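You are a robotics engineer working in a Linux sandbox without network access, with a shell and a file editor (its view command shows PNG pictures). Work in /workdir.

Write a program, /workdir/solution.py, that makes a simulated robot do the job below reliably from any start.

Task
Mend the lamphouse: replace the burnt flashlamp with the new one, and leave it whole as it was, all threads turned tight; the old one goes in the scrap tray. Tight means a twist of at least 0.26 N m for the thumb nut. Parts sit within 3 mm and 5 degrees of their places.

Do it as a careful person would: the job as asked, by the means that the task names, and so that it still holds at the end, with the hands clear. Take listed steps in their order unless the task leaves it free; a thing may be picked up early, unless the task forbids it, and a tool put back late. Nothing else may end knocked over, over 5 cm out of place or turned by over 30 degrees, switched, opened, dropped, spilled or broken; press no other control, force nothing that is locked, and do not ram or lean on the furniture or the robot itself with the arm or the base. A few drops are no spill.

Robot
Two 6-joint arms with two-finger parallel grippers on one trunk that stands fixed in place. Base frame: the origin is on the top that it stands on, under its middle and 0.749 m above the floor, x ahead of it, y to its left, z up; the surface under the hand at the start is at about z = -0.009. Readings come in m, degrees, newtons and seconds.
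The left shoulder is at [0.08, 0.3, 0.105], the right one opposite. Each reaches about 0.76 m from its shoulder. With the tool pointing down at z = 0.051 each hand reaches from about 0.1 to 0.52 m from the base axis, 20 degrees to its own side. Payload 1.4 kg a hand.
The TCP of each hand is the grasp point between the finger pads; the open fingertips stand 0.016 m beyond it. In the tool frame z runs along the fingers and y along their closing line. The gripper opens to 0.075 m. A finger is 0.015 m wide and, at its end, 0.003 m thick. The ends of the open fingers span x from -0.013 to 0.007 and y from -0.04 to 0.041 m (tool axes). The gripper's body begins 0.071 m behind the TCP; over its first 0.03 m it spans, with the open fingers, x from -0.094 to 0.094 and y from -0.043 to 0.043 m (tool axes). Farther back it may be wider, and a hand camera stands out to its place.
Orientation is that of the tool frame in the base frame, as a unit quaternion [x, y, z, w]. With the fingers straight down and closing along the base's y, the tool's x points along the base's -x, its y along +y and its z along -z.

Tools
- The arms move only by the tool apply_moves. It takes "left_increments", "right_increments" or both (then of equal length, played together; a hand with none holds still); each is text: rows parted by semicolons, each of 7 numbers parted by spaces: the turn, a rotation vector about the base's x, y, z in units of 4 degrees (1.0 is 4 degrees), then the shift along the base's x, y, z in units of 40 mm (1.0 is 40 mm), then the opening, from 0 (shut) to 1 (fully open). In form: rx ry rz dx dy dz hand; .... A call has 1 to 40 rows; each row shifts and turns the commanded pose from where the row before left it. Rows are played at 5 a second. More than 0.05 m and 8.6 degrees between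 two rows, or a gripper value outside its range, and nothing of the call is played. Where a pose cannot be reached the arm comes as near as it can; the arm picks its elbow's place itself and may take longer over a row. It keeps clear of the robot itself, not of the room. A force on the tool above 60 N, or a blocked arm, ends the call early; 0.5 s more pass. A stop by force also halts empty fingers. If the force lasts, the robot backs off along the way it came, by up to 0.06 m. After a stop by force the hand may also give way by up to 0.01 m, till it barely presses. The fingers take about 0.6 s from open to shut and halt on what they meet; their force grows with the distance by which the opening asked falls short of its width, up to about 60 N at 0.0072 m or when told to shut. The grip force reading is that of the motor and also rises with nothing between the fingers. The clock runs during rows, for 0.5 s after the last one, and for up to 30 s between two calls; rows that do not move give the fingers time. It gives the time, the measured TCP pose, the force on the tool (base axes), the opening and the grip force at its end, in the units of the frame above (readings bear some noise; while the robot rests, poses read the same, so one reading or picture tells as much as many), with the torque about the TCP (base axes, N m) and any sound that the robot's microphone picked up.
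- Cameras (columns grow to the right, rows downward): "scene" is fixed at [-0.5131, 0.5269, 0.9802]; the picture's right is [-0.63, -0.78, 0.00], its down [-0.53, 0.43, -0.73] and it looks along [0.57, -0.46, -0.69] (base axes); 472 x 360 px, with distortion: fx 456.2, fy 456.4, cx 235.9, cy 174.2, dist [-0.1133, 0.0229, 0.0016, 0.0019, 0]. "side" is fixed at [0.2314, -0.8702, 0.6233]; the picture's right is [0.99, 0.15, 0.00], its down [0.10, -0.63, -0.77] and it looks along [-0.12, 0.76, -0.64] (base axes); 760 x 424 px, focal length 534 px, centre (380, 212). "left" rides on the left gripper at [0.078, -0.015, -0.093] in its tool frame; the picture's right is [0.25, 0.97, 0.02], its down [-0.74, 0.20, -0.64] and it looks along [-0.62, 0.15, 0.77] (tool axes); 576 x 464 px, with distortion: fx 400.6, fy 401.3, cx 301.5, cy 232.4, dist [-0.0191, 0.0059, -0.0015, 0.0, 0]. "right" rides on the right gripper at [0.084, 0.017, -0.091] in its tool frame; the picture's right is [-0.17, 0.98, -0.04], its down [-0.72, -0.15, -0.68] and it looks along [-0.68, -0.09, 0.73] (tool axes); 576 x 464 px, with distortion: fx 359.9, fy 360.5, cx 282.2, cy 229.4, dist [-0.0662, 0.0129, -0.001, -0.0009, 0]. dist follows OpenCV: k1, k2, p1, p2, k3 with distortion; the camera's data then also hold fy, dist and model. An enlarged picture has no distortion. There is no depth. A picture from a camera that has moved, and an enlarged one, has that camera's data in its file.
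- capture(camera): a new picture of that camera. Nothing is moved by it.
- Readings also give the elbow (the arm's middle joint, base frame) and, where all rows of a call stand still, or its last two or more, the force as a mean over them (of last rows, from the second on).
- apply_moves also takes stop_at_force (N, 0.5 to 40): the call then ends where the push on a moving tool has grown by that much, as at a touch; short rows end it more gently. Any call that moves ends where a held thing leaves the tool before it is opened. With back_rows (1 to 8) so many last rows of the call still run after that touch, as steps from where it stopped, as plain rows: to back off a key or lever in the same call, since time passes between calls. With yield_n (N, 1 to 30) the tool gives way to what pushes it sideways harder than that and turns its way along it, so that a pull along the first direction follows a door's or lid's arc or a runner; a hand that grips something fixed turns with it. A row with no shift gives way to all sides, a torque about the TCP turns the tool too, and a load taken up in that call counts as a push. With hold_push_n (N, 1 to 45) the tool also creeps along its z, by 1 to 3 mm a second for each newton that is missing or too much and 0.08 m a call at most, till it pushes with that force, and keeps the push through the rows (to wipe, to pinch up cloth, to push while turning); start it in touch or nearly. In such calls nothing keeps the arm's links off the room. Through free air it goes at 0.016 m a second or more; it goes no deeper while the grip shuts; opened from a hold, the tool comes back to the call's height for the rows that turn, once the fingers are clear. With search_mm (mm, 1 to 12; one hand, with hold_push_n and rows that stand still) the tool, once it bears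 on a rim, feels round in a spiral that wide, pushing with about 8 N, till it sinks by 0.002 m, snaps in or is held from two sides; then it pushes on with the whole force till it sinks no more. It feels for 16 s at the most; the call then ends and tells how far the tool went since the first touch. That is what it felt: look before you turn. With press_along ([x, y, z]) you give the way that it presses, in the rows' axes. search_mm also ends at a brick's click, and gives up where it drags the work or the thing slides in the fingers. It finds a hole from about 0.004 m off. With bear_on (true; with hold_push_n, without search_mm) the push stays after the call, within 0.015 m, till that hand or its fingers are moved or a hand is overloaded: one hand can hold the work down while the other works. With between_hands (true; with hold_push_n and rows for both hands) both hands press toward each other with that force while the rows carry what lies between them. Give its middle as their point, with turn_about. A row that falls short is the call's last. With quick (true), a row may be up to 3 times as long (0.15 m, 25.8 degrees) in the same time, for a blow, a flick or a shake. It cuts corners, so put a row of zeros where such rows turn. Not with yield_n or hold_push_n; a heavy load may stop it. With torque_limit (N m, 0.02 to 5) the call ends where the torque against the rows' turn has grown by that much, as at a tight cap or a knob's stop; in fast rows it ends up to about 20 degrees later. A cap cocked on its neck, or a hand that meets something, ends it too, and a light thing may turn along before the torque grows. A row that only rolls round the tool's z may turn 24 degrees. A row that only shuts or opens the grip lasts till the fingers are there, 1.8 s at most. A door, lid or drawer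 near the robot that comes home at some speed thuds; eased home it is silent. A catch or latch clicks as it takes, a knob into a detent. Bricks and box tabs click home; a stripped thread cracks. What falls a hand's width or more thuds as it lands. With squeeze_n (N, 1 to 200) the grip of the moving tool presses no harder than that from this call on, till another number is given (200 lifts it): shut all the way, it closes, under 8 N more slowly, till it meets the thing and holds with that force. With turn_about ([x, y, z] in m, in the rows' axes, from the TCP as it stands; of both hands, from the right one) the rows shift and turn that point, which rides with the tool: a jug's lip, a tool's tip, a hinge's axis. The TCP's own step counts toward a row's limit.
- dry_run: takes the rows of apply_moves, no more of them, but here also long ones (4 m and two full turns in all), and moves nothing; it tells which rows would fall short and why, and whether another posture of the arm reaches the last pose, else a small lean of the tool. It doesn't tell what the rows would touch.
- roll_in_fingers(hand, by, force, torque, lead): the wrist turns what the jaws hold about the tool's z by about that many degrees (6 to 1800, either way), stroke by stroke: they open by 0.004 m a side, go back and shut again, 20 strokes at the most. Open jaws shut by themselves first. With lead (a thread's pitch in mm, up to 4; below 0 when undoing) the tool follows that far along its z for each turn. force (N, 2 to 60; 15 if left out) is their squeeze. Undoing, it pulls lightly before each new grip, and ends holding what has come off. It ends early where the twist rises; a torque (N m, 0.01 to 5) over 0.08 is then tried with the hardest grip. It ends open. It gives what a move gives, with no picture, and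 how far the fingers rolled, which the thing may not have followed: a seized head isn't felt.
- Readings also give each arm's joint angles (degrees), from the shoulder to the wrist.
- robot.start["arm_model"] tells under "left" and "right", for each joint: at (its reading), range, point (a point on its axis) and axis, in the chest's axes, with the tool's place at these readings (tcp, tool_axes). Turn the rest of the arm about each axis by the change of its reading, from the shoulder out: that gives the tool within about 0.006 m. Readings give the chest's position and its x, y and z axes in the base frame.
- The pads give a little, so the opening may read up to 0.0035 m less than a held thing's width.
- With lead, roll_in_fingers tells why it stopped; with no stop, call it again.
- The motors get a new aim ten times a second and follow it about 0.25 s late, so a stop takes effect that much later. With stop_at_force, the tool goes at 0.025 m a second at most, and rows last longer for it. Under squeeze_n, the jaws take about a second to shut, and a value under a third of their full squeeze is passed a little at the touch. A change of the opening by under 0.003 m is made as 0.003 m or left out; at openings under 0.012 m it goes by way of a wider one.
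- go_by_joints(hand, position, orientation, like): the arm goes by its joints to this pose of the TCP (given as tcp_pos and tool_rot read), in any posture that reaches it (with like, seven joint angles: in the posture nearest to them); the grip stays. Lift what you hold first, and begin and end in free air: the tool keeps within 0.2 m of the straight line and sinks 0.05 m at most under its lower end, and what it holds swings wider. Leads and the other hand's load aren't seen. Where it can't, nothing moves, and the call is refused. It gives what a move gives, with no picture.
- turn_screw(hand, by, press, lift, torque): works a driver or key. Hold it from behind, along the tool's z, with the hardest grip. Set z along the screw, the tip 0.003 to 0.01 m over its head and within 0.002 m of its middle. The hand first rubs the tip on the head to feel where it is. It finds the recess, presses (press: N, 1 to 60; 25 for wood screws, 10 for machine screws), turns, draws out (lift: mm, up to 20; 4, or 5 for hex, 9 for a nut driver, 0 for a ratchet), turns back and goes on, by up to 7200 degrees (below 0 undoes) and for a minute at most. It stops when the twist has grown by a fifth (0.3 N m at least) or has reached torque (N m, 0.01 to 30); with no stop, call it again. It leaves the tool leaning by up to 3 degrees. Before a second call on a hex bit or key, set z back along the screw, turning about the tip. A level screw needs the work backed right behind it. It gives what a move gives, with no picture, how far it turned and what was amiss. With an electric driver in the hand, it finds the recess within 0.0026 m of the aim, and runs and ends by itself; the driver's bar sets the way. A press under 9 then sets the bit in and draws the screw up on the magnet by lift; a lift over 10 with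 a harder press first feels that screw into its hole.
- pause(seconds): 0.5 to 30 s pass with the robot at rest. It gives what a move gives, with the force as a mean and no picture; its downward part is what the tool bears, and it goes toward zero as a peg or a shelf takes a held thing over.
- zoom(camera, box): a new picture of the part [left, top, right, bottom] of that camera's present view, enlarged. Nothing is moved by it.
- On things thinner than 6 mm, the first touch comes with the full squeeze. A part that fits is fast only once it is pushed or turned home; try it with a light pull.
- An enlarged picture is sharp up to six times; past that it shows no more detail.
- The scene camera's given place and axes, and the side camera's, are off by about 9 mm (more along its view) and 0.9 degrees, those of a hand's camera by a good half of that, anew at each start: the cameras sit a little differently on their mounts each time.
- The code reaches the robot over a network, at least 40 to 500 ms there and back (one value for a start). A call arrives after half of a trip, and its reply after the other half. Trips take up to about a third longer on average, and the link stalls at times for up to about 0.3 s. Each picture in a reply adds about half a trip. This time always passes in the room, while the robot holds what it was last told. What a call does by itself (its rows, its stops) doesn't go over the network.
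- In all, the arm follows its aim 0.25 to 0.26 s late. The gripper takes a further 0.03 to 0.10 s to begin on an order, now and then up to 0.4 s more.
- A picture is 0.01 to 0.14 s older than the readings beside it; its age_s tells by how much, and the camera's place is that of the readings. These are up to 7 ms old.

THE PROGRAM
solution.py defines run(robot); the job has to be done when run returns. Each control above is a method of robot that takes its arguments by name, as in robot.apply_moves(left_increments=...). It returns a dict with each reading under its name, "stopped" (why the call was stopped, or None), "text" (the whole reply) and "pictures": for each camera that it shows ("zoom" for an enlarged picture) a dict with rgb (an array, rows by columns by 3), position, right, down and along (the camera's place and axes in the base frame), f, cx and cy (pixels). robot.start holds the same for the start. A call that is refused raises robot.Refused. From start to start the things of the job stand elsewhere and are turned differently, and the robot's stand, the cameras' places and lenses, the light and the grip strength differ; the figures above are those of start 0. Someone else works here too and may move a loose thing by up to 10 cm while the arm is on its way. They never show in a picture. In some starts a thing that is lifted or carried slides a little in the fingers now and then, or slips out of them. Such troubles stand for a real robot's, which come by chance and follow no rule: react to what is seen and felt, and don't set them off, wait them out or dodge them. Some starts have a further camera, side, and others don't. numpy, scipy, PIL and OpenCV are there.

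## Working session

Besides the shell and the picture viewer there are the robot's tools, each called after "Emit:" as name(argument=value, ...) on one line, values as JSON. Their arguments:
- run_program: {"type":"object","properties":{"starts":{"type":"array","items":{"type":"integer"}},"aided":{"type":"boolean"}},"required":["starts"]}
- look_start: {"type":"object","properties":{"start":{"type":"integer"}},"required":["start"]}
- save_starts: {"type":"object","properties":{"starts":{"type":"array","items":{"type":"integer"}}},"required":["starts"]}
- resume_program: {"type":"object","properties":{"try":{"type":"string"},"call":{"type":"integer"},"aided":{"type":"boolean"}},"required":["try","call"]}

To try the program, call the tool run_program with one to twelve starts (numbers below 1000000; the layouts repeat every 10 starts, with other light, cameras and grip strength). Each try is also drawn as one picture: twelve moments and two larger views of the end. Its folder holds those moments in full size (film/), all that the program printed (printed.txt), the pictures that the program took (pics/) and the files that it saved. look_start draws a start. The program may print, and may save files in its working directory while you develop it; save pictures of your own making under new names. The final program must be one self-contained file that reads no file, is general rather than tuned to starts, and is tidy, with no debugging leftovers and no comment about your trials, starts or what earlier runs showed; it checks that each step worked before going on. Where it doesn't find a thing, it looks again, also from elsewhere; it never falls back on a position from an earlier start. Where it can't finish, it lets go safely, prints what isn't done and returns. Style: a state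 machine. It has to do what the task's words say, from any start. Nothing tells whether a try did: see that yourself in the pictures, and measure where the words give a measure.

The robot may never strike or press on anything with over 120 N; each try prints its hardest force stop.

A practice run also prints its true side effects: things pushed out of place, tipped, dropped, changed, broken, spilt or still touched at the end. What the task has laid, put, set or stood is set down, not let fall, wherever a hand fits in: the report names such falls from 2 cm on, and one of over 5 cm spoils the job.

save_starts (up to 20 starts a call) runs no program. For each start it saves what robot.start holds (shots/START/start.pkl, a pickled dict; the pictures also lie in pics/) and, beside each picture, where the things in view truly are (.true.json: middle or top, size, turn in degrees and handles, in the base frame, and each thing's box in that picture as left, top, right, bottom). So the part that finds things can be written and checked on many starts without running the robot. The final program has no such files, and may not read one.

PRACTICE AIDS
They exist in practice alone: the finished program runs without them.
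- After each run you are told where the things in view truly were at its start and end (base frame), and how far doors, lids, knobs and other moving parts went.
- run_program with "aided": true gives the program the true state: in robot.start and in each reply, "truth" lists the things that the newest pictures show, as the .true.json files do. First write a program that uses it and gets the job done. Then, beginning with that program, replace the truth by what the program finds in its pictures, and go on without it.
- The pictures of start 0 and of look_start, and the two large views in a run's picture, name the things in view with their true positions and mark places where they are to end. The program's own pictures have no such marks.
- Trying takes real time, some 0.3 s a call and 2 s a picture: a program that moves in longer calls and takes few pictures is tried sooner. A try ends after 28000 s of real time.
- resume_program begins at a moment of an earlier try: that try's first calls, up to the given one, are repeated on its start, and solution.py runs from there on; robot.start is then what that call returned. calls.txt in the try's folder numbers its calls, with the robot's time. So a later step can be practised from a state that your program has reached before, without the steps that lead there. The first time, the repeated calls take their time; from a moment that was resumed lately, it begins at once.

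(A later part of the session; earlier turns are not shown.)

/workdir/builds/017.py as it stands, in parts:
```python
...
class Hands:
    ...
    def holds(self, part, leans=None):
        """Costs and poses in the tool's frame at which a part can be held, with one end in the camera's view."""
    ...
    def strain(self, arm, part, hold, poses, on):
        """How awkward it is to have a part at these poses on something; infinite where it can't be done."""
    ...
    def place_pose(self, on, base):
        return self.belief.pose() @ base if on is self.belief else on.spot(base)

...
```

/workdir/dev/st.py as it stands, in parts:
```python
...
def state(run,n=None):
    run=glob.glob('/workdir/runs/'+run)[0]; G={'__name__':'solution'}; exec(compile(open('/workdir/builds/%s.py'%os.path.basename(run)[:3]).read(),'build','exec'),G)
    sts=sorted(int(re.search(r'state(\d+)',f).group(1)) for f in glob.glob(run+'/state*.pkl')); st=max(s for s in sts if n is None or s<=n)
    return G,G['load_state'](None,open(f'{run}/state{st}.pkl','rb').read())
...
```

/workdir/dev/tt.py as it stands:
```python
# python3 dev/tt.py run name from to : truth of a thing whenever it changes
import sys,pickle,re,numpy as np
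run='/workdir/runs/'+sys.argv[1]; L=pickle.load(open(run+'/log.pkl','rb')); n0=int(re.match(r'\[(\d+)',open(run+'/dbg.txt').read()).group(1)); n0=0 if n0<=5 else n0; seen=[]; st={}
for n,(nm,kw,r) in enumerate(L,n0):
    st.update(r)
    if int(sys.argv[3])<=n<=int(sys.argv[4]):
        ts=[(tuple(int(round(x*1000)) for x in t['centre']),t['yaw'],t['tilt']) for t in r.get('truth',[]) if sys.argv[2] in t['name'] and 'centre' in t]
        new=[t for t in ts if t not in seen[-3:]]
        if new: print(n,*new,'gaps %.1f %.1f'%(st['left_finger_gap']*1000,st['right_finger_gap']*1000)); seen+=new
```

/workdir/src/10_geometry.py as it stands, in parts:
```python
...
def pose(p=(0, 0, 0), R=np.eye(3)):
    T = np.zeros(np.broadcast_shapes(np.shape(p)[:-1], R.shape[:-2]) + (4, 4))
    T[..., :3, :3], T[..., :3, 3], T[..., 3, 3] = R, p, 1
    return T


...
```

```bash
cd /workdir; cat src/40_belief.py; cat dev/hooks.py; cat dev/slip.py; cat dev/build.py; cat dev/g.sh dev/o.sh
```

```text
# ----------------------------------------------------------------------------- what the robot believes

class Belief:
    """One Kalman filter over the errors of arms and cameras, the parts' scale and the things' poses."""

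    def __init__(self):
        self.x, self.P = np.zeros(0), np.zeros((0, 0))
        self.random = np.random.default_rng(0)
        self.table_slot = self.add([0.008])

    def add(self, sigma):
        slot = slice(len(self.x), len(self.x) + len(sigma))
        self.x, self.P = np.pad(self.x, (0, len(sigma))), np.pad(self.P, (0, len(sigma)))
        self.loosen(slot, sigma)
        return slot

    def loosen(self, slot, sigma, keep=1.0):
        """Keeps that share of what is known of a slot, and adds doubt."""
        self.x, self.P = self.x.copy(), self.P.copy()
        self.x[slot] *= keep
        self.P[slot] *= keep
        self.P[:, slot] *= keep
        self.P[slot, slot] += np.diag(np.square(sigma))

    def value(self, slot, x=None):
        return (self.x if x is None else x)[..., slot]

    def pose(self, x=None):
        """The frame of the table's top."""
        return pose(EZ * (self.value(self.table_slot, x) - 0.007))

    def match(self, picture, camera, things, screens, within):
        """Fits the things' edges to those within that distance. Nothing is believed until the Match is accepted."""
        def seen(x, which):
            back = inv(camera.pose(x))
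            return np.array([back @ thing.placed(x) for thing in which])

        def outlines(x):
            placed = list(zip([thing.solid for thing in things + screens], seen(x, things + screens)))
            return [Outline(picture, solid, T, placed) for solid, T in placed[:len(things)]]

        root = np.linalg.cholesky(self.P + 1e-14 * np.eye(len(self.x)))
        z, reach = np.zeros(len(self.x)), None
        while True:
            x = self.x + root @ z
            lines = outlines(x)
            shown = [k for k, line in enumerate(lines) if line.count]
            if sum(line.count for line in lines) < 12:
                return Match(self, things, lines)
            changes = np.moveaxis(seen(x + 1e-3 * root.T, things) - seen(x, things)[:, None], 1, -1)[:, :3] / 1e-3
            slopes = np.vstack([lines[k].slopes(changes[k]) for k in shown])
            blur = np.mean([lines[k].blur for k in shown])
            widest = np.clip(within * picture.focal[0] / np.median(norm(lines[shown[0]].points)), 8, 80)
            reach = reach / 2.2 if reach else np.clip(2.5 * np.percentile(norm(slopes), 85), 6 * blur, widest)
            for k in shown:
                lines[k].search(max(reach, 3 * blur))
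            place, strength, weight = [np.concatenate([getattr(lines[k], name) for k in shown])
                                       for name in ("place", "strength", "weight")]
            ways = np.linalg.eigh(slopes.T @ slopes)[1][:, -6 * len(shown):]
            slopes = slopes @ ways
            starts = self.random.normal(size=(int(2 * reach) if reach > 4 * blur else 0, ways.shape[1]))
            starts *= np.minimum(1.2, 0.4 * reach / np.sqrt(np.square(starts @ slopes.T).mean(1)))[:, None]
            step, trust = align(slopes, place, strength, weight, -z @ ways,
                                np.vstack([np.zeros(ways.shape[1]), starts]),
                                np.geomspace(max(reach / 4, blur), max(reach / 25, blur), 14))
            z = z + ways @ step
            if reach < 3 * blur:
                break
        x = self.x + root @ z
        known = ways @ ((slopes.T * (0.5 * trust / blur ** 2)) @ slopes) @ ways.T
        return Match(self, things, outlines(x), x, root @ np.linalg.solve(np.eye(len(z)) + known, root.T), norm(z))


class Match:
    """A fit to one picture: the belief it leads to, and which of the expected edges were found."""

    def __init__(self, belief, things, lines, x=None, P=None, surprise=0.0):
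        self.belief, self.lines, self.x, self.P, self.surprise = belief, lines, x, P, surprise
        self.tally = {thing: np.zeros((2, 2)) for thing in things}
        for thing, line in zip(things, lines):
            if line.count and x is not None:
                groups = np.stack([line.lengthwise, ~line.lengthwise], 1)
                self.tally[thing] = np.array([line.weight * line.support(), line.weight]) @ groups

    def count(self, *things):
        """The edges found and expected, each lengthwise and crosswise."""
        return sum(self.tally[thing] for thing in things or self.tally)

    def share(self, *things):
        found, expected = self.count(*things)
        return ((found + 3 * found.sum() / (expected.sum() + 0.5)) / (expected + 3)).min()

    def merit(self):
        found, expected = self.count().sum(1)
        return 2 * found - expected

    def beats(self, other, share):
        """Whether it finds clearly more edges than another fit does."""
        return self.merit() > other.merit() + 2 + share * min(self.count()[1].sum(), 30)

    def good(self, least):
        return self.share() >= least and self.surprise < 7

    def accept(self):
        self.belief.x, self.belief.P = self.x, (self.P + self.P.T) / 2


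class Thing:
    """A solid whose pose is known against a parent: the table, another thing or a hand.

    Without a parent it has yet to be found. size is the slot of its scale. Its mark is the patch
    of colour by which it is sought: stuff, length, width and height over the table in mm. It is
    sought within a quarter turn of its heading."""

    def __init__(self, belief, name, solid, size, mark=None):
        self.belief, self.name, self.solid, self.size, self.mark = belief, name, solid, size, mark
        self.parent, self.base, self.heading = None, np.eye(4), -TURN / 4
        self.slot = belief.add(spread(1, 1))

    def put(self, parent, base, sigma):
        """Against another thing, base is given at scale 1."""
        self.parent, self.base = parent, base
        self.belief.loosen(self.slot, sigma, keep=0)

    def doubt(self, shift, turn):
        self.belief.loosen(self.slot, spread(shift, turn))

    def scales(self, x=None):
        return np.ones(3) + self.belief.value(self.size, x)

    def scale(self):
        return self.scales().mean()

    def spot(self, base, x=None):
        """The pose in the room of a place on this thing."""
        return self.pose(x) @ pose(self.scales(x) * base[..., :3, 3], base[..., :3, :3])

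    def pose(self, x=None):
        origin = self.parent.spot(self.base, x) if isinstance(self.parent, Thing) else self.parent.pose(x) @ self.base
        return origin @ nudge(self.belief.value(self.slot, x))

    def placed(self, x=None):
        """The map from the solid's own measures into the room."""
        return self.pose(x) @ pose(R=self.scales(x)[..., None] * np.eye(3))

    def rim(self, step=0.015):
        return apply(self.placed(), self.solid.frame(step))

    def distance(self, points):
        return self.solid.distance(apply(np.linalg.inv(self.placed()), points)) * self.scale()

    def lift(self):
        """How far over the table its frame is when it lies there."""
        return max(-self.solid.bounds()[0][2], 0) * EZ

    def lowest(self):
        """The thing at the bottom of the pile that this one is in."""
        return self.parent.lowest() if isinstance(self.parent, Thing) else self


class Part(Thing):
    """A thing that the hands take, by its width and with the fingertips at the height tips.

    It belongs at seat on the lamphouse, and is guided for the last way down, which is entry.
    sway tells how much it tends to shift and tip between the fingers."""

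    def __init__(self, *described, seat, entry, width, tips, squeeze, sway=1.0, round_about=False):
        super().__init__(*described)
        self.seat, self.entry, self.width, self.tips, self.squeeze = pose(seat), entry, width, tips, squeeze
        self.turns = spin(EZ, np.linspace(0, TURN, 18 if round_about else 2, endpoint=False))
        self.sway, self.haunts = sway, []

    def opening(self):
        return self.width * self.scale() + 0.015


class Camera:
    """A camera on an arm or in the room, whose given place is a little off."""

    def __init__(self, robot, belief, name, arm=None):
        self.robot, self.belief, self.name, self.arm = robot, belief, name, arm
        self.lens = Picture(robot.capture(camera=name)["pictures"][name])
        self.mount = inv(arm.read_pose(arm.q)) @ self.lens.given if arm else self.lens.given
        self.slot = belief.add(spread((4, 4, 6), 0.3) if arm else spread((7, 7, 12), 0.9))

    def pose(self, x=None, q=None):
        bracket = self.arm.pose(x, q) @ inv(Arm.TO_FINGERS) if self.arm else np.eye(4)
        return bracket @ self.mount @ nudge(self.belief.value(self.slot, x))

    def shoot(self, points=None):
        """A new picture, enlarged around these points of the room if there are any."""
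        if points is None:
            data = self.robot.capture(camera=self.name)["pictures"][self.name]
        else:
            size = self.lens.size
            pixels = np.clip(self.lens.project(apply(inv(self.pose()), points)), 0, size)
            half = size / 2 * np.clip(((np.ptp(pixels, axis=0) + 30) / size).max(), 1 / 6, 0.9)
            middle = np.clip((pixels.min(0) + pixels.max(0)) / 2, half, size - half)
            box = [int(v) for v in (*(middle - half), *(middle + half))]
            data = self.robot.zoom(camera=self.name, box=box)["pictures"]["zoom"]
        picture = Picture(data, self.lens.gain)
        if self.arm:
            self.arm.note(picture.given @ inv(self.mount))
        return picture


# ---- dev hooks
import pickle as _pk, time as _tm, os as _os, zlib as _zl, base64 as _b64, traceback as _tb, functools as _ft
np.set_printoptions(precision=1,suppress=True,linewidth=200)
LOG=[]; DBG=open(_os.environ.get('DBG','dbg.txt'),'w'); NCALL=[0]; T0=_tm.time(); SIM=[0]; DEPTH=[0]; JOB=[None]; BLOB=None; STOP=None; OVERLAY=[None]
def dbg(*a):
    print(f'[{NCALL[0]} {SIM[0]:.0f}s]'+' '*DEPTH[0],*a,file=DBG,flush=True)
def _slim(r):
    r=dict(r); r.pop('text',None)
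    if r.get('pictures'): r['pictures']={c:{k:v for k,v in d.items() if k!='rgb'} for c,d in r['pictures'].items()}
    return r
class Rec:
    def __init__(s,robot):
        s.r=robot; s.start=robot.start; s.Refused=robot.Refused; s.last=dict(robot.start); LOG.append(('start',{},_slim(robot.start)))
    def __getattr__(s,name):
        if name.startswith('__'): raise AttributeError(name)
        def f(**kw):
            try: r=getattr(s.r,name)(**kw)
            except s.Refused as e:
                NCALL[0]+=1; dbg('REFUSED',name,e); LOG.append((name,kw,{'refused':str(e)})); raise
            NCALL[0]+=1; LOG.append((name,kw,_slim(r))); s.last.update(r); SIM[0]=r.get('time_s',SIM[0])
            odd={k:v for k,v in r.items() if not k.startswith(('left_','right_','chest','truth','text','pictures','time_s','taken')) and v and 'joints allow' not in k}
            if odd and not (name=='dry_run' and not any('short' in k for k in odd)): dbg('!',name,str(odd)[:230])
            return r
        return f
def dump(): _pk.dump(LOG,open('log.pkl','wb')); dbg('real s',int(_tm.time()-T0),'cpu',int(_tm.process_time()))
def truth(robot,name): return [t for t in robot.last.get('truth',[]) if t['name']==name]
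def _name(a):
    if isinstance(a,Arm): return a.side[0].upper()
    if isinstance(a,Thing): return a.name.replace(' ','_')
    if isinstance(a,Belief): return 'table'
    if isinstance(a,(bool,np.bool_)): return str(a)
    if isinstance(a,(float,int,np.floating)): return '%.4g'%a
    return ''
def _trace(cls,*names,after=None):
    for n in names:
        raw=cls.__dict__[n]; fn=raw.__func__ if isinstance(raw,staticmethod) else raw
        def w(*a,_fn=fn,_n=n,**k):
            if not after: dbg(_n,*[x for x in map(_name,a) if x])
            DEPTH[0]+=1
            try: r=_fn(*a,**k)
            except Trouble as e:
                if not getattr(e,'told',0): dbg('TROUBLE',e); e.told=1
                raise
            finally: DEPTH[0]-=1
            if after: dbg(_n,*[x for x in map(_name,a) if x],'->',_name(r),after(r,*a,**k))
            return r
        setattr(cls,n,staticmethod(w) if isinstance(raw,staticmethod) else w)
_mm=lambda d:np.round(d/spread(1,1),1)
_match=Belief.match
def _m(self,picture,camera,things,screens,within):
    m=_match(self,picture,camera,things,screens,within)
    tag=' '.join(f'{t.name.split()[-1][-5:]}={m.share(t):.2f}/{m.count(t)[1].sum():.0f}' for t in things if m.count(t)[1].sum()>0)
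    d=np.zeros(6) if m.x is None else offset(inv(things[0].pose())@camera.pose()@pose((0,0,.13)),inv(things[0].pose(m.x))@camera.pose(m.x)@pose((0,0,.13)))/spread(1,1)
    dbg(f'~fit {camera.name} {m.share():.2f} z={m.surprise:.1f} d={np.linalg.norm(d[:3]):.1f}mm/{np.linalg.norm(d[3:]):.1f} |',tag)
    if OVERLAY[0]: OVERLAY[0](picture,m,tag)
    elif m.x is not None and not _os.environ.get('DBG'):
        d=picture.__dict__.setdefault('fits',{}); key=things[0].name
        if key not in d or m.merit()>d[key][0]+3:
            d[key]=(m.merit(),[(o.pixels,o.support()) for o in m.lines if o.count],tag); im=np.clip(picture.rgb,0,255).astype(np.uint8)
            for _,ls,_ in d.values():
                for px,su in ls:
                    for p,v in zip(px,su): cv2.circle(im,tuple(int(round(x*8)) for x in p),6,(0,255,0) if v>0.2 else (255,0,255),-1,cv2.LINE_AA,3)
            cv2.putText(im,f'{NCALL[0]} '+' '.join(v[2] for v in d.values()),(3,12),0,0.38,(255,255,0),1)
            cv2.imwrite(f'o{NCALL[0]:04d}{camera.name[0]}.jpg',im[:,:,::-1],[cv2.IMWRITE_JPEG_QUALITY,85])
    return m
Belief.match=_m
_trace(Eyes,'overview','inspect','acquaint','find','survey','take_vantage')
_trace(Eyes,'spot',after=lambda r,s,v,t,*a:(t.pose()[:3,3]/MM,round(bearing(t.pose()[:,0])/DEG)) if r else '')
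_trace(Room,'go','rest')
_trace(Hands,'approach','refind','straddle','pick','lay','insert','release','back_off','place','bring','set_aside')
_trace(Hands,'clasp',after=lambda r,s,a,p:'gap %.1f of %.1f'%(a.gap/MM,p.width*p.scale()/MM))
_trace(Hands,'adopt',after=lambda r,s,a,p,t,h:f'hold {_mm(offset(spin(EX,np.pi),a.hold()))} q {a.q/DEG}')
_trace(Hands,'draw_up',after=lambda r,s,a,*x,**k:'push %.1f'%a.push())
_trace(Hands,'touch_down',after=lambda r,a,t:f'push {a.push():.1f} off {_mm(offset(t,a.pose()))}')
_trace(Hands,'wriggle',after=lambda r,a,*x,**k:f'z {a.pose()[2,3]/MM:.1f}')
_trace(Arm,'settle',after=lambda r,a,t,**k:_mm(offset(t,a.pose())))
_trace(Spanner,'undo','run_down','draw_to','regrip','slacken','loosen')
_trace(Spanner,'let_go',after=lambda r,s:'')
_trace(Hands,'seek')
_trace(Spanner,'alone','braced',after=lambda r,s,*a:f'{s.arm.side} {s.low/DEG:.0f}..{s.high/DEG:.0f}')
_trace(Spanner,'turn',after=lambda r,s,*a,**k:f'{r} angle {s.angle/DEG:.0f} h {s.height()/MM:.2f} tw {s.twist():.2f} ({s.torques()[0]:.2f} {s.torques()[1]:.2f}) gap {s.arm.gap/MM:.1f} off {_mm(offset(s.tool(s.angle),s.arm.pose()))[:5]} F {np.array(s.arm.robot.last[s.arm.side+"_force"]).round().astype(int)}')
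class _P(_pk.Pickler):
    def persistent_id(s,o):
        if isinstance(o,Rec): return 'robot'
        if isinstance(o,np.ndarray) and o.ndim==3 and o.dtype==np.float32 and o.size>1e5: return 'nothing'
        if isinstance(o,type) and globals().get(o.__name__) is o and o.__module__==Belief.__module__: return o.__name__
def save_state(obj,name):
    with open(name,'wb') as f: _P(f).dump(obj)
def load_state(robot,raw):
    import io
    class U(_pk.Unpickler):
        def persistent_load(s,k): return robot if k=='robot' else None if k=='nothing' else globals()[k]
    return U(io.BytesIO(raw)).load()
TRUE={'lamphouse':'lamphouse body','first thumb nut':'thumb nut','second thumb nut':'thumb nut'}
def compare(job):
    out=[]
    for t in job.room.known([job.room.stand]):
        c=apply(t.placed(),np.mean(t.solid.bounds(),0)); ts=truth(job.robot,TRUE.get(t.name,t.name))
        if ts:
            b=min(ts,key=lambda u:norm(u['centre']-c)); out.append('%s %s'%(t.name.split()[-1][-5:],np.round((c-b['centre'])/MM).astype(int))+(' tilt%d'%b['tilt'] if b['tilt'] and 'flash' not in t.name else ''))
    if out: dbg('ERR',' '.join(out))
class _Stop(BaseException): pass
_step=Job.step
def _s(self):
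    if STOP is not None and self.state>=STOP: raise _Stop
    DEPTH[0]=0; compare(self); dbg('=====',self.state,self.STATES[self.state][0],'failures',self.failures,'scale %.3f'%self.room.body.scale())
    if not _os.environ.get('DBG'): save_state(self,f'state{NCALL[0]}.pkl')
    return _step(self)
Job.step=_s
def run(robot):
    robot=Rec(robot)
    try:
        JOB[0]=load_state(robot,_zl.decompress(_b64.b64decode(BLOB))) if BLOB else Job(robot)
        JOB[0].run()
    except _Stop: pass
    except Exception: dbg(_tb.format_exc()); print(_tb.format_exc()[-150:])
    finally:
        print('sim',SIM[0],'calls',NCALL[0],'real',int(_tm.time()-T0),'cpu',int(_tm.process_time()))
        if not _os.environ.get('DBG'): dump()
_sv=Job.survey
def _sv2(self): _sv(self); self.room.slippery=True
Job.survey=_sv2
import sys,glob,zlib,base64,re,os,shutil
s=''.join(open(f).read() for f in sorted(glob.glob('/workdir/src/*.py')))
for f in sys.argv[1:]:
    if f.endswith('.pkl'): s+='\nBLOB=%r\nNCALL[0]=%s\n'%(base64.b64encode(zlib.compress(open(f,'rb').read())),re.search(r'state(\d+)',f).group(1))
    elif '=' in f: s+='\n'+f+'\n'
    else: s+='\n'+open(f).read()
open('/workdir/solution.py','w').write(s.rstrip()+'\n'); compile(s,'solution.py','exec')
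n=max(int(d[:3]) for d in os.listdir('/workdir/runs'))+1
os.makedirs('/workdir/builds',exist_ok=True); shutil.copy('/workdir/solution.py',f'/workdir/builds/{n:03d}.py'); print('built for run',n)
#!/bin/bash
# g.sh run from to [regex]
awk -v a=$2 -v b=$3 '{n=substr($1,2)+0} n>=a&&n<=b' /workdir/runs/$1/dbg.txt | grep -E "${4:-.}" | grep -v -E "ERR|\] +(rest|go|acquaint|take_vantage) " | sed -E 's/turn [-0-9.e]+ ->  None//; s/ +/ /g; s/~fit (left|right)/~/; s/ [0-9]+s\]/]/' | cut -c1-${W:-130}
#!/bin/bash
# o.sh ncols run:call ... -> view/m.png
rm -f /workdir/view/m.png; n=$1; shift; fs=""
for a in "$@"; do case $a in *:*) r=${a%%:*}; c=${a##*:};; *) c=$a;; esac; fs="$fs $(ls /workdir/runs/$r/o$(printf %04d $c)*.jpg)"; done
python3 /workdir/dev/mont.py /workdir/view/m.png $n $fs
```

```bash
cd /workdir; python3 dev/tw.py '017*' | cut -c1-260; python3 dev/tr.py '017*' | cut -c1-220
```

```text
## 017_start11
  undo -15 -12 -10; -15 -13 -9;
  0.18@773 h0 1.11 n 32 max0 4 : -7 -4 -8 0 3 5 1 2 1 3 15 20 (0.17 0.44) [-0.7 -0.6 0.7 0. -0.1] [-5 0 14] end h0.07
  0.42@844 h0 1.33 n 58 max0 6 : | -1 -3 6 20 | 20 26 29 38 41 48 (0.56 0.63) [-0.3 -0.4 -0. -0.2 0.2] [ 0 2 -1] end h0.14
  0.42@971 h0 0.00 n 10 max0  : 5 -1 -1 0 0 17 21 22 32 36 (0.33 0.53) [-1.2 -0.4 1.7 -0.4 -0. ] [-1 0 14] end h0.61
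  0.42@1019 h0 0.00 n 2 max0  : 41 53 (0.58 0.64) [-0.4 -0.4 0.2 -0.1 0.1] [1 2 2] end h0.64
## 017_start17
  undo -17 -15 -13; -22 -17 -19;
  0.18@759 h0 0.82 n 45 max0 5 : 4 3 | 3 1 0 6 | 7 8 41 64 (0.65 0.84) [ 0.3 0. 0.7 -0.4 -0.5] [0 0 0] end h0.30
  0.42@884 h0 0.00 n 58 max0 3 : 3 6 18 21 18 | 23 23 9 -10 37 46 (0.48 0.61) [-2.6 -0.3 0.6 0.5 -0.4] [ 0 -2 1] end h-0.88
  0.42@1025 h0 0.00 n 8 max0  : 40 39 28 16 -1 30 56 66 (0.62 0.85) [-2.5 0.8 0.3 -0.3 -1.1] [1 0 1] end h-1.52
  0.42@1074 h0 0.00 n 2 max0  : 45 59 (0.58 0.76) [-0.1 -0.4 1.4 0.1 0.4] [-1 -1 -1] end h-0.52
## 017_start20
  undo -16 -13 -14; -19 -17 -18;
  0.18@713 h0 1.35 n 45 max0 8 : 3 4 | 1 0 1 3 | -5 -3 10 20 (0.19 0.43) [-1.4 0.2 0.8 0.3 -0.2] [ 0 -1 0] end h1.13
  0.42@833 h0 1.35 n 39 max0 4 : -7 -4 1 -3 | 2 -1 8 35 | 33 45 (0.43 0.63) [ 0.5 -0. -0.1 -0.3 -0.5] [0 0 1] end h0.16
  0.42@946 h0 0.32 n 11 max0  : 4 4 4 3 7 | 14 22 26 36 45 (0.48 0.66) [-0.3 0.1 -0.1 -0. 0.4] [0 1 0] end h0.39
  0.42@999 h0 0.45 n 3 max0  : 22 47 48 (0.46 0.66) [ 1.8 0. -0.3 -0.5 -0.5] [0 0 2] end h0.12
## 017_start25
  undo -14 -17 -13; -15 -19 -20;
  0.18@750 h0 0.98 n 34 max0 5 : -5 -1 -5 | -1 -3 2 6 | 2 9 19 (0.23 0.33) [-0.4 0.2 0. -0. -0.1] [2 0 1] end h0.83
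  0.42@848 h0 0.68 n 40 max0 5 : 1 1 -1 | 8 12 21 30 28 32 41 46 (0.47 0.59) [ 0. -0.4 -0.3 0.1 -0.5] [0 1 2] end h0.10
  0.42@949 h0 0.40 n 14 max0 7 : 9 18 22 20 24 | -11 23 32 35 37 42 (0.45 0.63) [ 1.7 0.3 0.1 0.1 -0.1] [1 0 2] end h-0.11
  0.42@1010 h0 0.00 n 4 max0  : 6 -7 43 53 (0.52 0.68) [-1.9 -0.2 -0.1 0. -0.4] [1 0 3] end h0.17
## 017_start34
  undo -14 -13 -15; -18 -16 -17;
  0.18@834 h0 1.00 n 53 max0 6 : | 4 11 14 7 10 | 15 12 17 15 19 (0.16 0.38) [-0.6 0.5 0.2 0.1 -0.1] [ 0 -1 2] end h0.80
  0.42@994 h0 0.16 n 45 max0 4 : 1 -2 4 | 8 13 20 27 31 35 40 46 (0.49 0.62) [ 0.3 -0. -0.4 0.1 -0.2] [0 0 2] end h-1.42
  0.42@1104 h0 0.75 n 20 max0 17 : 24 17 26 25 27 27 32 36 37 | 34 45 (0.48 0.68) [ 1.2 0.5 0.5 0.1 -0.2] [ 0 -2 1] end h-0.24
  0.42@1182 h0 0.00 n 2 max0  : 38 47 (0.44 0.65) [ 0.1 0.1 -0. 0.4 -0.2] [ 0 -3 2] end h-0.52
## 017_start11  0@5 1@36 2@104 3@127 4@192 5@352 6@385 7@412 8@438 9@472 10@513 11@553 12@684 13@773 14@827 15@971 16@1003 17@1042 17@1052 18@1066
## 017_start17  0@5 1@36 2@97 2@107 3@151 4@242 5@323 6@360 7@390 8@420 9@458 10@505 11@553 12@642 13@747 14@869 15@1012 16@1063 17@1097 18@1107
   107 ! apply_moves {'left hand out of reach, approached as far as the arm can': "row 1 (row 1: the arm would meet the robot's body; sho
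   107 TROUBLE the left hand was stopped: out of reach
## 017_start20  0@5 1@34 2@99 3@139 4@209 5@286 6@324 7@354 8@381 9@424 10@471 11@516 12@608 13@699 14@822 15@931 16@987 17@1029 17@1037 17@1047
## 017_start25  0@5 1@70 2@134 3@175 4@256 5@327 6@356 7@387 8@419 9@473 10@512 11@553 12@639 13@740 14@836 15@938 16@996 17@1035 18@1045
## 017_start34  0@5 1@36 2@102 3@144 4@212 5@279 6@310 7@344 8@378 9@501 10@544 10@562 11@607 12@725 13@822 14@977 15@1091 16@1168 17@1206 18@1216
   562 TROUBLE the aim has moved
```

```bash
cd /workdir; W=200 dev/g.sh 017_start11 385 513 'bring|adopt|place|=====|TROUBLE|spot|set_aside|pick'; grep -E "ERR" runs/017_start11/dbg.txt | sed -n '6,11p' | cut -c1-250; ls runs/017_start11 | grep -v '^o0' | head -40; cat dev/st.py | head -30
```

```text
[385] ===== 6 lift off the reflector hood failures 0 scale 0.922
[385] bring reflector_hood table
[385] pick L reflector_hood
[394] adopt L reflector_hood -> hold [ -9.2 -0. -24.7 0. 0. 0. ] q [ 17.5 -29.5 144.7 64.3 94.1 83.1]
[399] place L table
[412] ===== 7 lay the burnt flashlamp in the scrap tray failures 0 scale 0.921
[412] bring burnt_flashlamp scrap_tray
[412] pick L burnt_flashlamp
[421] adopt L burnt_flashlamp -> hold [ -3.6 0. -11.6 0. 0.3 -0. ] q [ 14.9 -29.8 144.8 64. 93.7 80.2]
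[424] place L scrap_tray
[438] ===== 8 fit the new flashlamp failures 0 scale 0.923
[438] bring new_flashlamp lamphouse 0
[438] pick L new_flashlamp
[448] adopt L new_flashlamp -> hold [-3.9 -0. -9.8 0. 0.4 0. ] q [-32.8 2.9 127.6 48.6 94.3 -7.1]
[451] place L lamphouse
[472] ===== 9 fit the reflector hood failures 0 scale 0.923
[472] bring reflector_hood lamphouse
[472] pick L reflector_hood
[483] adopt L reflector_hood -> hold [ -8.8 0. -25.2 0. 0. -0. ] q [ 66. 7.5 122.4 48.4 93.5 -59.4]
[486] place L lamphouse
[513] ===== 10 fit the clamp plate failures 0 scale 0.923
[513] bring clamp_plate lamphouse
[513] pick L clamp_plate
[385 546s] ERR aflet [-4 -8  2] tray [-12  -6   2] radle [-6 -7  3] house [-8 -6  3] hlamp [-6 -7  3] hood [-8 -7  3] plate [-6 -9  3] nut [-7 -8  3] nut [-10  -6   3]
[412 582s] ERR aflet [-4 -8  2] tray [-12  -5   3] radle [-6 -7  3] house [-8 -6  3] hlamp [-6 -7  3] hood [-10  -6   3] plate [-6 -9  3] nut [-7 -8  3] nut [-10  -6   3]
[438 617s] ERR aflet [-3 -8  2] tray [-11  -6   2] house [-8 -6  3] hlamp [-12  -5   3] hlamp [-6 -7  3] hood [-10  -6   2] plate [-6 -8  3] nut [-7 -7  3] nut [-10  -6   3]
[472 661s] ERR aflet [-3 -8  2] tray [-11  -6   2] radle [-5 -7  3] house [-8 -6  3] hlamp [-8 -6  3] hood [-10  -6   2] plate [-6 -8  2] nut [-7 -7  3] nut [-10  -5   3]
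[513 714s] ERR aflet [-3 -8  2] tray [-11  -6   2] radle [-5 -7  3] house [-8 -6  3] hlamp [-8 -6  3] hood [-8 -6  2] plate [-6 -8  3] nut [-7 -7  3] nut [-10  -5   3]
[553 765s] ERR aflet [-3 -8  3] tray [-11  -6   3] radle [-5 -7  3] house [-8 -6  3] hlamp [-12  -5   4] hlamp [-8 -6  4] hood [-8 -6  2] plate [-7 -7  3] nut [-7 -7  3] nut [-9 -5  3]
calls.txt
dbg.txt
film
film.png
log.pkl
o1003l.jpg
o1009r.jpg
o1011r.jpg
o1014r.jpg
o1022l.jpg
o1024l.jpg
o1026l.jpg
o1030l.jpg
o1032l.jpg
o1036l.jpg
o1042r.jpg
o1045r.jpg
o1046r.jpg
o1051l.jpg
o1052l.jpg
o1059r.jpg
o1060r.jpg
o1065l.jpg
o1066l.jpg
pics
printed.txt
solution.py
state1003.pkl
state104.pkl
state1042.pkl
state1052.pkl
state1066.pkl
state127.pkl
state192.pkl
state352.pkl
state36.pkl
state385.pkl
state412.pkl
state438.pkl
state472.pkl
from replay import *
np.set_printoptions(precision=2,suppress=True,linewidth=200)
def state(run,n=None):
    run=glob.glob('/workdir/runs/'+run)[0]; G={'__name__':'solution'}; exec(compile(open('/workdir/builds/%s.py'%os.path.basename(run)[:3]).read(),'build','exec'),G)
    sts=sorted(int(re.search(r'state(\d+)',f).group(1)) for f in glob.glob(run+'/state*.pkl')); st=max(s for s in sts if n is None or s<=n)
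    return G,G['load_state'](None,open(f'{run}/state{st}.pkl','rb').read())
if __name__=='__main__':
  for r in sys.argv[2:]:
    G,job=state(r,int(sys.argv[1])); B=job.room.belief; a=job.room.arms[0]; U=G['spread'](1,1); D=np.pi/180; np.set_printoptions(precision=1)
    print(r,'scale %.3f'%job.room.body.scale(),'zero',B.x[a.zero_slot]/D,'gain%',B.x[a.gain_slot]*100,'base',B.x[a.base_slot]/U,'tool',B.x[a.tool_slot]/U,'cam',B.x[a.camera.slot]/U)
```

```bash
cd /workdir; W=330 dev/g.sh 017_start17 97 112 
```

```text
[97] ~ 0.85 z=1.0 d=0.5mm/0.1 | house=0.83/43 plate=0.81/43 nut=0.92/22
[97] let_go -> 0.001726 
[97] let_go -> 0.000285 
[97] ===== 2 loosen the second thumb nut failures 0 scale 1.024
[99] straddle L first_thumb_nut
[99] approach L first_thumb_nut
[102] ~ 0.74 z=2.4 d=1.8mm/0.2 | house=0.64/71 plate=0.87/51 nut=0.81/20
[102] ~ 0.75 z=2.4 d=1.8mm/0.2 | house=0.65/70 plate=0.87/51 nut=0.81/20
[102] ~ 0.75 z=2.4 d=1.9mm/0.1 | house=0.66/70 plate=0.87/51 nut=0.82/20
[104] ~ 0.67 z=1.6 d=0.6mm/0.1 | house=0.54/64 plate=0.63/52 nut=0.88/21
[104] ~ 0.67 z=1.4 d=0.6mm/0.1 | house=0.54/64 plate=0.64/52 nut=0.88/21
[104] ~ 0.67 z=1.4 d=0.6mm/0.1 | house=0.53/64 plate=0.63/51 nut=0.88/21
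[104] settle L -> [-0.2 0.9 0.4 0. -0.3 -0. ]
[106] ~ 0.67 z=1.2 d=0.1mm/0.1 | house=0.47/59 plate=0.87/51 nut=0.91/22
[106] ~ 0.68 z=0.8 d=0.1mm/0.2 | house=0.49/60 plate=0.87/51 nut=0.91/22
[106] ~ 0.67 z=0.8 d=0.1mm/0.2 | house=0.46/60 plate=0.87/51 nut=0.91/22
[107] ! apply_moves {'left hand out of reach, approached as far as the arm can': "row 1 (row 1: the arm would meet the robot's body; short by 0.004 m and 0.0 degrees)"}
[107] TROUBLE the left hand was stopped: out of reach
[107] ===== 2 loosen the second thumb nut failures 1 scale 1.023
[107] back_off L
[109] back_off R
[110] straddle L first_thumb_nut
[110] approach L first_thumb_nut
```

```bash
cd /workdir/dev; cat > t20.py <<'EOF'
from st import *
for n in (385,412,438,472,513):
    G,job=state('017_start11',n); r=job.room; h=r.hood; D=np.pi/180; b=G['bearing']
    print(n,'seat',round(b(h.seat[:,0])/D),'base',round(b(h.base[:,0])/D),'pose',round(b(h.pose()[:,0])/D),h.pose()[:3,3],'body',round(b(r.body.pose()[:,0])/D),'heading',round(h.heading/D))
G,job=state('017_start11',472); r=job.room; h=r.hood; H=job.hands
for arm in r.arms:
  for cost,hold in zip(*H.holds(h)):
    print(arm.side,round(cost,2),H.strain(arm,h,hold,h.pose()@h.turns,h.parent),H.strain(arm,h,hold,H.place_pose(r.body,h.seat@h.turns),r.body))
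EOF
python3 t20.py; python3 tt.py 017_start11 hood 380 520 | cut -c1-150 | awk 'NR%6==0'; grep -n "def spun_like" -A8 ../src/10_geometry.py
```

```text
385 seat 0 base 0 pose -112 [0.2 0.2 0. ] body -113 heading -90
412 seat 0 base -123 pose -123 [ 0.2  0.1 -0. ] body -113 heading -90
438 seat 0 base -123 pose -123 [ 0.2  0.1 -0. ] body -113 heading -90
472 seat 0 base -123 pose -123 [ 0.2  0.1 -0. ] body -113 heading -90
513 seat 180 base 0 pose -113 [0.2 0.2 0. ] body -113 heading -90
left 0.0 [0.6 0.5] [0. 0.]
left 0.28 [2.2 0.5] [0. 0.]
left 0.28 [0.8 0.6] [0. 0.]
left 0.56 [inf 0.8] [0. 0.]
left 0.56 [inf 0.7] [0. 0.]
left 0.84 [inf 1.8] [0.  0.1]
left 0.84 [inf 0.8] [0.8 0. ]
left 1.12 [inf inf] [0.  0.5]
left 1.12 [inf 0.9] [inf 0.5]
right 0.0 [1.3 inf] [inf inf]
right 0.28 [2.9 inf] [inf inf]
right 0.28 [1.1 inf] [inf inf]
right 0.56 [inf inf] [inf inf]
right 0.56 [1.1 inf] [inf inf]
right 0.84 [inf inf] [inf inf]
right 0.84 [1.1 inf] [3.5 inf]
right 1.12 [inf inf] [inf inf]
right 1.12 [ 1. inf] [3.5 inf]
398 ((180, 237, 61), -112.0, 0) gaps 31.3 40.3
483 ((203, 80, 4), -123.0, 0) gaps 31.3 40.3
495 ((181, 237, 56), 68.0, 0) gaps 31.3 40.3
502 ((181, 236, 48), 68.0, 0) gaps 31.3 40.3
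75:def spun_like(T, axis, model):
76-    """T, turned about its own axis so that it lies as much like the model as it can."""
77-    first = np.roll(axis, 1)
78-    second, D = np.cross(axis, first), (inv(T) @ model)[:3, :3]
79-    return T @ spin(axis, np.arctan2(second @ D @ first - first @ D @ second, first @ D @ first + second @ D @ second))
80-
81-
82-def between(A, B, shift, turn=7 * DEG):
83-    """Poses along the straight way from A to B, without A."""
```

```bash
cd /workdir; cat src/55_view.py; sed -n 1,75p src/30_vision.py; cat dev/ed.py; cat dev/fk.sh
```

```text
# ----------------------------------------------------------------------------- seeking things in a picture

CELL = 0.004
CHART = np.stack(np.meshgrid(np.arange(-0.1, 0.55, CELL), np.arange(-0.65, 0.65, CELL), 0, indexing="ij"), -1)[:, :, 0]


def peaks(score, least, size, count=3):
    """The indices of the highest summits."""
    at = np.argwhere((score == ndimage.maximum_filter(score, size)) & (score > least))
    return at[np.argsort(-score[tuple(at.T)])[:count]]


class View:
    """A picture, read as a chart of the table."""

    def __init__(self, room, camera, points=None):
        self.room, self.camera, self.picture = room, camera, camera.shoot(points)

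    def chart(self, height, skip=()):
        """The colours at this height over the table, and where nothing known but skip hides them."""
        T = self.camera.pose()
        points = apply(self.room.belief.pose(), CHART + height * EZ)
        local = apply(inv(T), points)
        pixels = self.picture.project(local)
        shown = self.picture.shows(pixels) & (local[..., 2] > 0.03)
        rays, distance = unit(local[shown]), norm(local[shown])
        screens = [(thing.solid, inv(T) @ thing.placed()) for thing in self.room.screens(skip)]
        clear = first_hit(screens, rays)[0] > distance + 0.03
        for arm in [arm for arm in self.room.arms if arm is not self.camera.arm]:
            for centre in apply(inv(T), np.vstack([arm.limb(arm.q, link, 8) for link in (1, 2)])):
                along = np.clip(rays @ centre, 0, distance)
                clear &= centre @ centre - along * (2 * rays @ centre - along) > 0.045 ** 2
        shown[shown] = clear
        return self.picture.colours(pixels), shown

    def bare(self):
        """Where the chart shows the bare table."""
        rgb, shown = self.chart(0)
        shown &= self.room.among_things()
        if shown.sum() < 500:
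            return np.zeros_like(shown)
        tone = np.log((rgb + 5) / (np.percentile(rgb[shown], 60, axis=0) + 5))
        rough = ndimage.morphological_gradient(tone.mean(-1), 3)
        return shown & (np.ptp(tone, axis=-1) < 0.2) & (np.abs(tone.mean(-1) + 0.15) < 0.5) & (rough < 0.3)

    def guesses(self, thing):
        """Scores and poses on the table where the picture shows something like the thing's mark."""
        if thing.mark is None:
            return self.leaflet_guesses()
        stuff, length, width, height = thing.mark
        rgb, shown = self.chart(height * MM, self.room.pile(thing))
        like = looks_like(rgb, stuff) * shown
        if stuff in (PLAIN, DARK):
            around = cv2.medianBlur(np.clip(rgb, 0, 255).astype(np.uint8), 15).astype(float)
            like *= ramp(norm(rgb - around) / (norm(around) + 10), 0.06, 0.2 if stuff == PLAIN else 0.5)
        yaws = thing.heading + np.arange(-90, 90, 6) * DEG
        patch = np.moveaxis(np.mgrid[-30:31, -30:31, 0:1], 0, -1)[:, :, 0] * CELL / MM
        score = []
        for yaw in yaws:
            beyond = (np.abs(patch @ rot(EZ * yaw))[..., :2] - np.array([length, width]) * thing.scale() / 2).max(-1)
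            inside, ring = ramp(beyond, 2, -2), (beyond > 7) & (beyond < 18)
            score.append((cv2.filter2D(like, -1, 1.4 * inside - ring) - cv2.filter2D(0.4 * shown, -1, inside))
                         / inside.sum())
        best = np.max(score, 0)
        return [(best[i, j], flat(CHART[i, j] + thing.lift(), yaws[np.array(score)[:, i, j].argmax()]))
                for i, j in peaks(best, 0.12, 9)]

    def leaflet_guesses(self):
        """Scores and poses on the table where the picture shows something like the leaflet's print."""
        back = inv(self.camera.pose()) @ self.room.belief.pose()
        square = 0.015 * self.picture.focal[0] / norm(apply(back, (0.35, 0, 0.1)))
        grey = self.picture.rgb.min(2) + 10
        ink = 1 - grey / cv2.morphologyEx(grey, cv2.MORPH_CLOSE, np.ones((int(4.5 * square),) * 2))
        if self.camera.arm:
            ink[self.room.blind_spots(self.camera.arm)] = 0.1
        ink = cv2.GaussianBlur(ink, (0, 0), 0.35 * square)
        printed = np.float32([[int(digit) for digit in row] for row in LEAFLET_INK.replace(".", "0").split()])
        printed = cv2.resize(printed, None, fx=2, fy=2)
        across, yaws, ranges = np.arange(-700, 700, 7.5), np.arange(-134, -45, 4) * DEG, np.arange(0.2, 0.52, 0.012)
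        strip = on_leaflet(across, np.arange(296, 0, -7.5)[:, None]) * MM
        score = np.zeros((len(yaws), len(ranges), len(across) - printed.shape[1] + 1))
        for i, j in np.ndindex(score.shape[:2]):
            T = back @ spin(EZ, yaws[i]) @ pose(EY * ranges[j])
            if inv(T)[1, 3] < 0:
                pixels = self.picture.project(apply(T, strip)).astype(np.float32)
                seen = cv2.remap(ink, pixels, None, cv2.INTER_LINEAR, borderValue=0.1)
                score[i, j] = cv2.matchTemplate(seen, printed, cv2.TM_CCOEFF_NORMED)[0]
        return [(score[i, j, k], spin(EZ, yaws[i]) @ pose(((across[k] + 206) * MM, ranges[j], 0)))
                for i, j, k in peaks(score, 0.35, 5)]


# ----------------------------------------------------------------------------- pictures

def looks_like(rgb, stuff):
    """From 0 to 1, how well colours suit a stuff."""
    r, g, b = np.moveaxis(rgb + 2.0, -1, 0)
    if stuff == ORANGE:
        return ramp(b / r, 0.55, 0.35) * ramp(g / r, 0.75, 0.6) * ramp((g - b) / r, 0.05, 0.13)
    if stuff == GOLD:
        return ramp(b / r, 0.68, 0.48) * ramp(g / r, 0.52, 0.64)
    if stuff == BLUE:
        return ramp(r / b, 0.78, 0.58)
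    if stuff == RED:
        return ramp(g / r, 0.68, 0.52) * ramp(b / r, 0.75, 0.6) * ramp((g - b) / r, 0.19, 0.11)
    if stuff in (DARK, HAND):
        most, least = np.maximum(np.maximum(r, g), b), np.minimum(np.minimum(r, g), b)
        return ramp(most, 170, 120) * ramp((least + 8) / (most + 8), 0.42, 0.62)
    return np.ones_like(r)


class Picture:
    """A picture with its lens, and the place that the robot gives for its camera."""

    def __init__(self, data, gain=None):
        rgb = np.asarray(data["rgb"], np.float32)
        if gain is None:
            level = np.percentile(rgb, 75, axis=(0, 1))
            gain = 170 / np.clip(level, 0.94 * level.mean(), 1.06 * level.mean())
        self.gain = np.float32(gain)
        self.rgb = cv2.GaussianBlur(rgb * self.gain, (0, 0), 0.7)
        self.size = np.array(self.rgb.shape[1::-1])
        self.focal = np.array([data["f"], data.get("fy", data["f"])], float)
        self.centre = np.array([data["cx"], data["cy"]], float) - 0.5
        self.dist = np.array(data.get("dist", np.zeros(5)), float)
        axes = np.array([data["right"], data["down"], data["along"]], float).T
        self.given = pose(data["position"], Rotation.from_matrix(axes).as_matrix())

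    def project(self, points):
        """Pixels of points in the camera's frame."""
        points = np.asarray(points, float)
        x, y = np.moveaxis(np.clip(points[..., :2] / np.maximum(points[..., 2:], 1e-4), -1.6, 1.6), -1, 0)
        k1, k2, p1, p2, k3 = self.dist
        rr = x * x + y * y
        grow = 1 + rr * (k1 + rr * (k2 + rr * k3))
        bent = np.stack([x * grow + 2 * p1 * x * y + p2 * (rr + 2 * x * x),
                         y * grow + p1 * (rr + 2 * y * y) + 2 * p2 * x * y], -1)
        return bent * self.focal + self.centre

    def rays(self, pixels):
        """Unit rays in the camera's frame."""
        plain = (np.reshape(pixels, (-1, 1, 2)) - self.centre) / self.focal
        straight = cv2.undistortPoints(plain, np.eye(3), self.dist)[:, 0]
        return unit(np.column_stack([straight, np.ones(len(straight))]))

    def shows(self, pixels, margin=3):
        return ((pixels > margin) & (pixels < self.size - 1 - margin)).all(-1)

    def colours(self, pixels):
        return cv2.remap(self.rgb, pixels.astype(np.float32), None, cv2.INTER_LINEAR,
                         borderMode=cv2.BORDER_REPLICATE)


def first_hit(placed, rays):
    """Depth and stuff along rays, among pairs of a solid and its map into the camera's frame."""
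    nearest, met = np.full(len(rays), np.inf), np.full(len(rays), ROOM)
    for solid, T in placed:
        back = np.linalg.inv(T)
        depth, stuff = solid.hit(back[:3, 3], rays @ back[:3, :3].T)
        met = np.where(depth < nearest, stuff, met)
        nearest = np.minimum(depth, nearest)
    return nearest, met


class Outline:
    """The edge points of one solid that should show in a picture, and the picture's edges near them."""

def sub(f,*pairs):
    import glob
    f=glob.glob('/workdir/src/'+f+'*')[0] if '/' not in f else f
    s=open(f).read()
    for a,b in zip(pairs[::2],pairs[1::2]):
        if isinstance(a,tuple):
            assert s.count(a[0])==1,(f,a[0],s.count(a[0])); i=s.index(a[0]); j=s.index(a[1],i+1) if a[1] else len(s); s=s[:i]+b+s[j:]
        else:
            assert s.count(a)==1,(f,a,s.count(a)); s=s.replace(a,b)
    open(f,'w').write(s)
#!/bin/bash
# fk.sh move : fake on all ten layouts
cd /workdir/dev; python3 fake.py ${1:--} 0 1 2 3 > /tmp/f1 2>&1 & python3 fake.py ${1:--} 5 6 7 8 9 > /tmp/f2 2>&1; wait; cat /tmp/f1 /tmp/f2 | tail -12 | sed -E 's/(plate|hood|hlamp|nut):[LR]-?[0-9]+ ?//g' | cut -c1-${W:-300}
```

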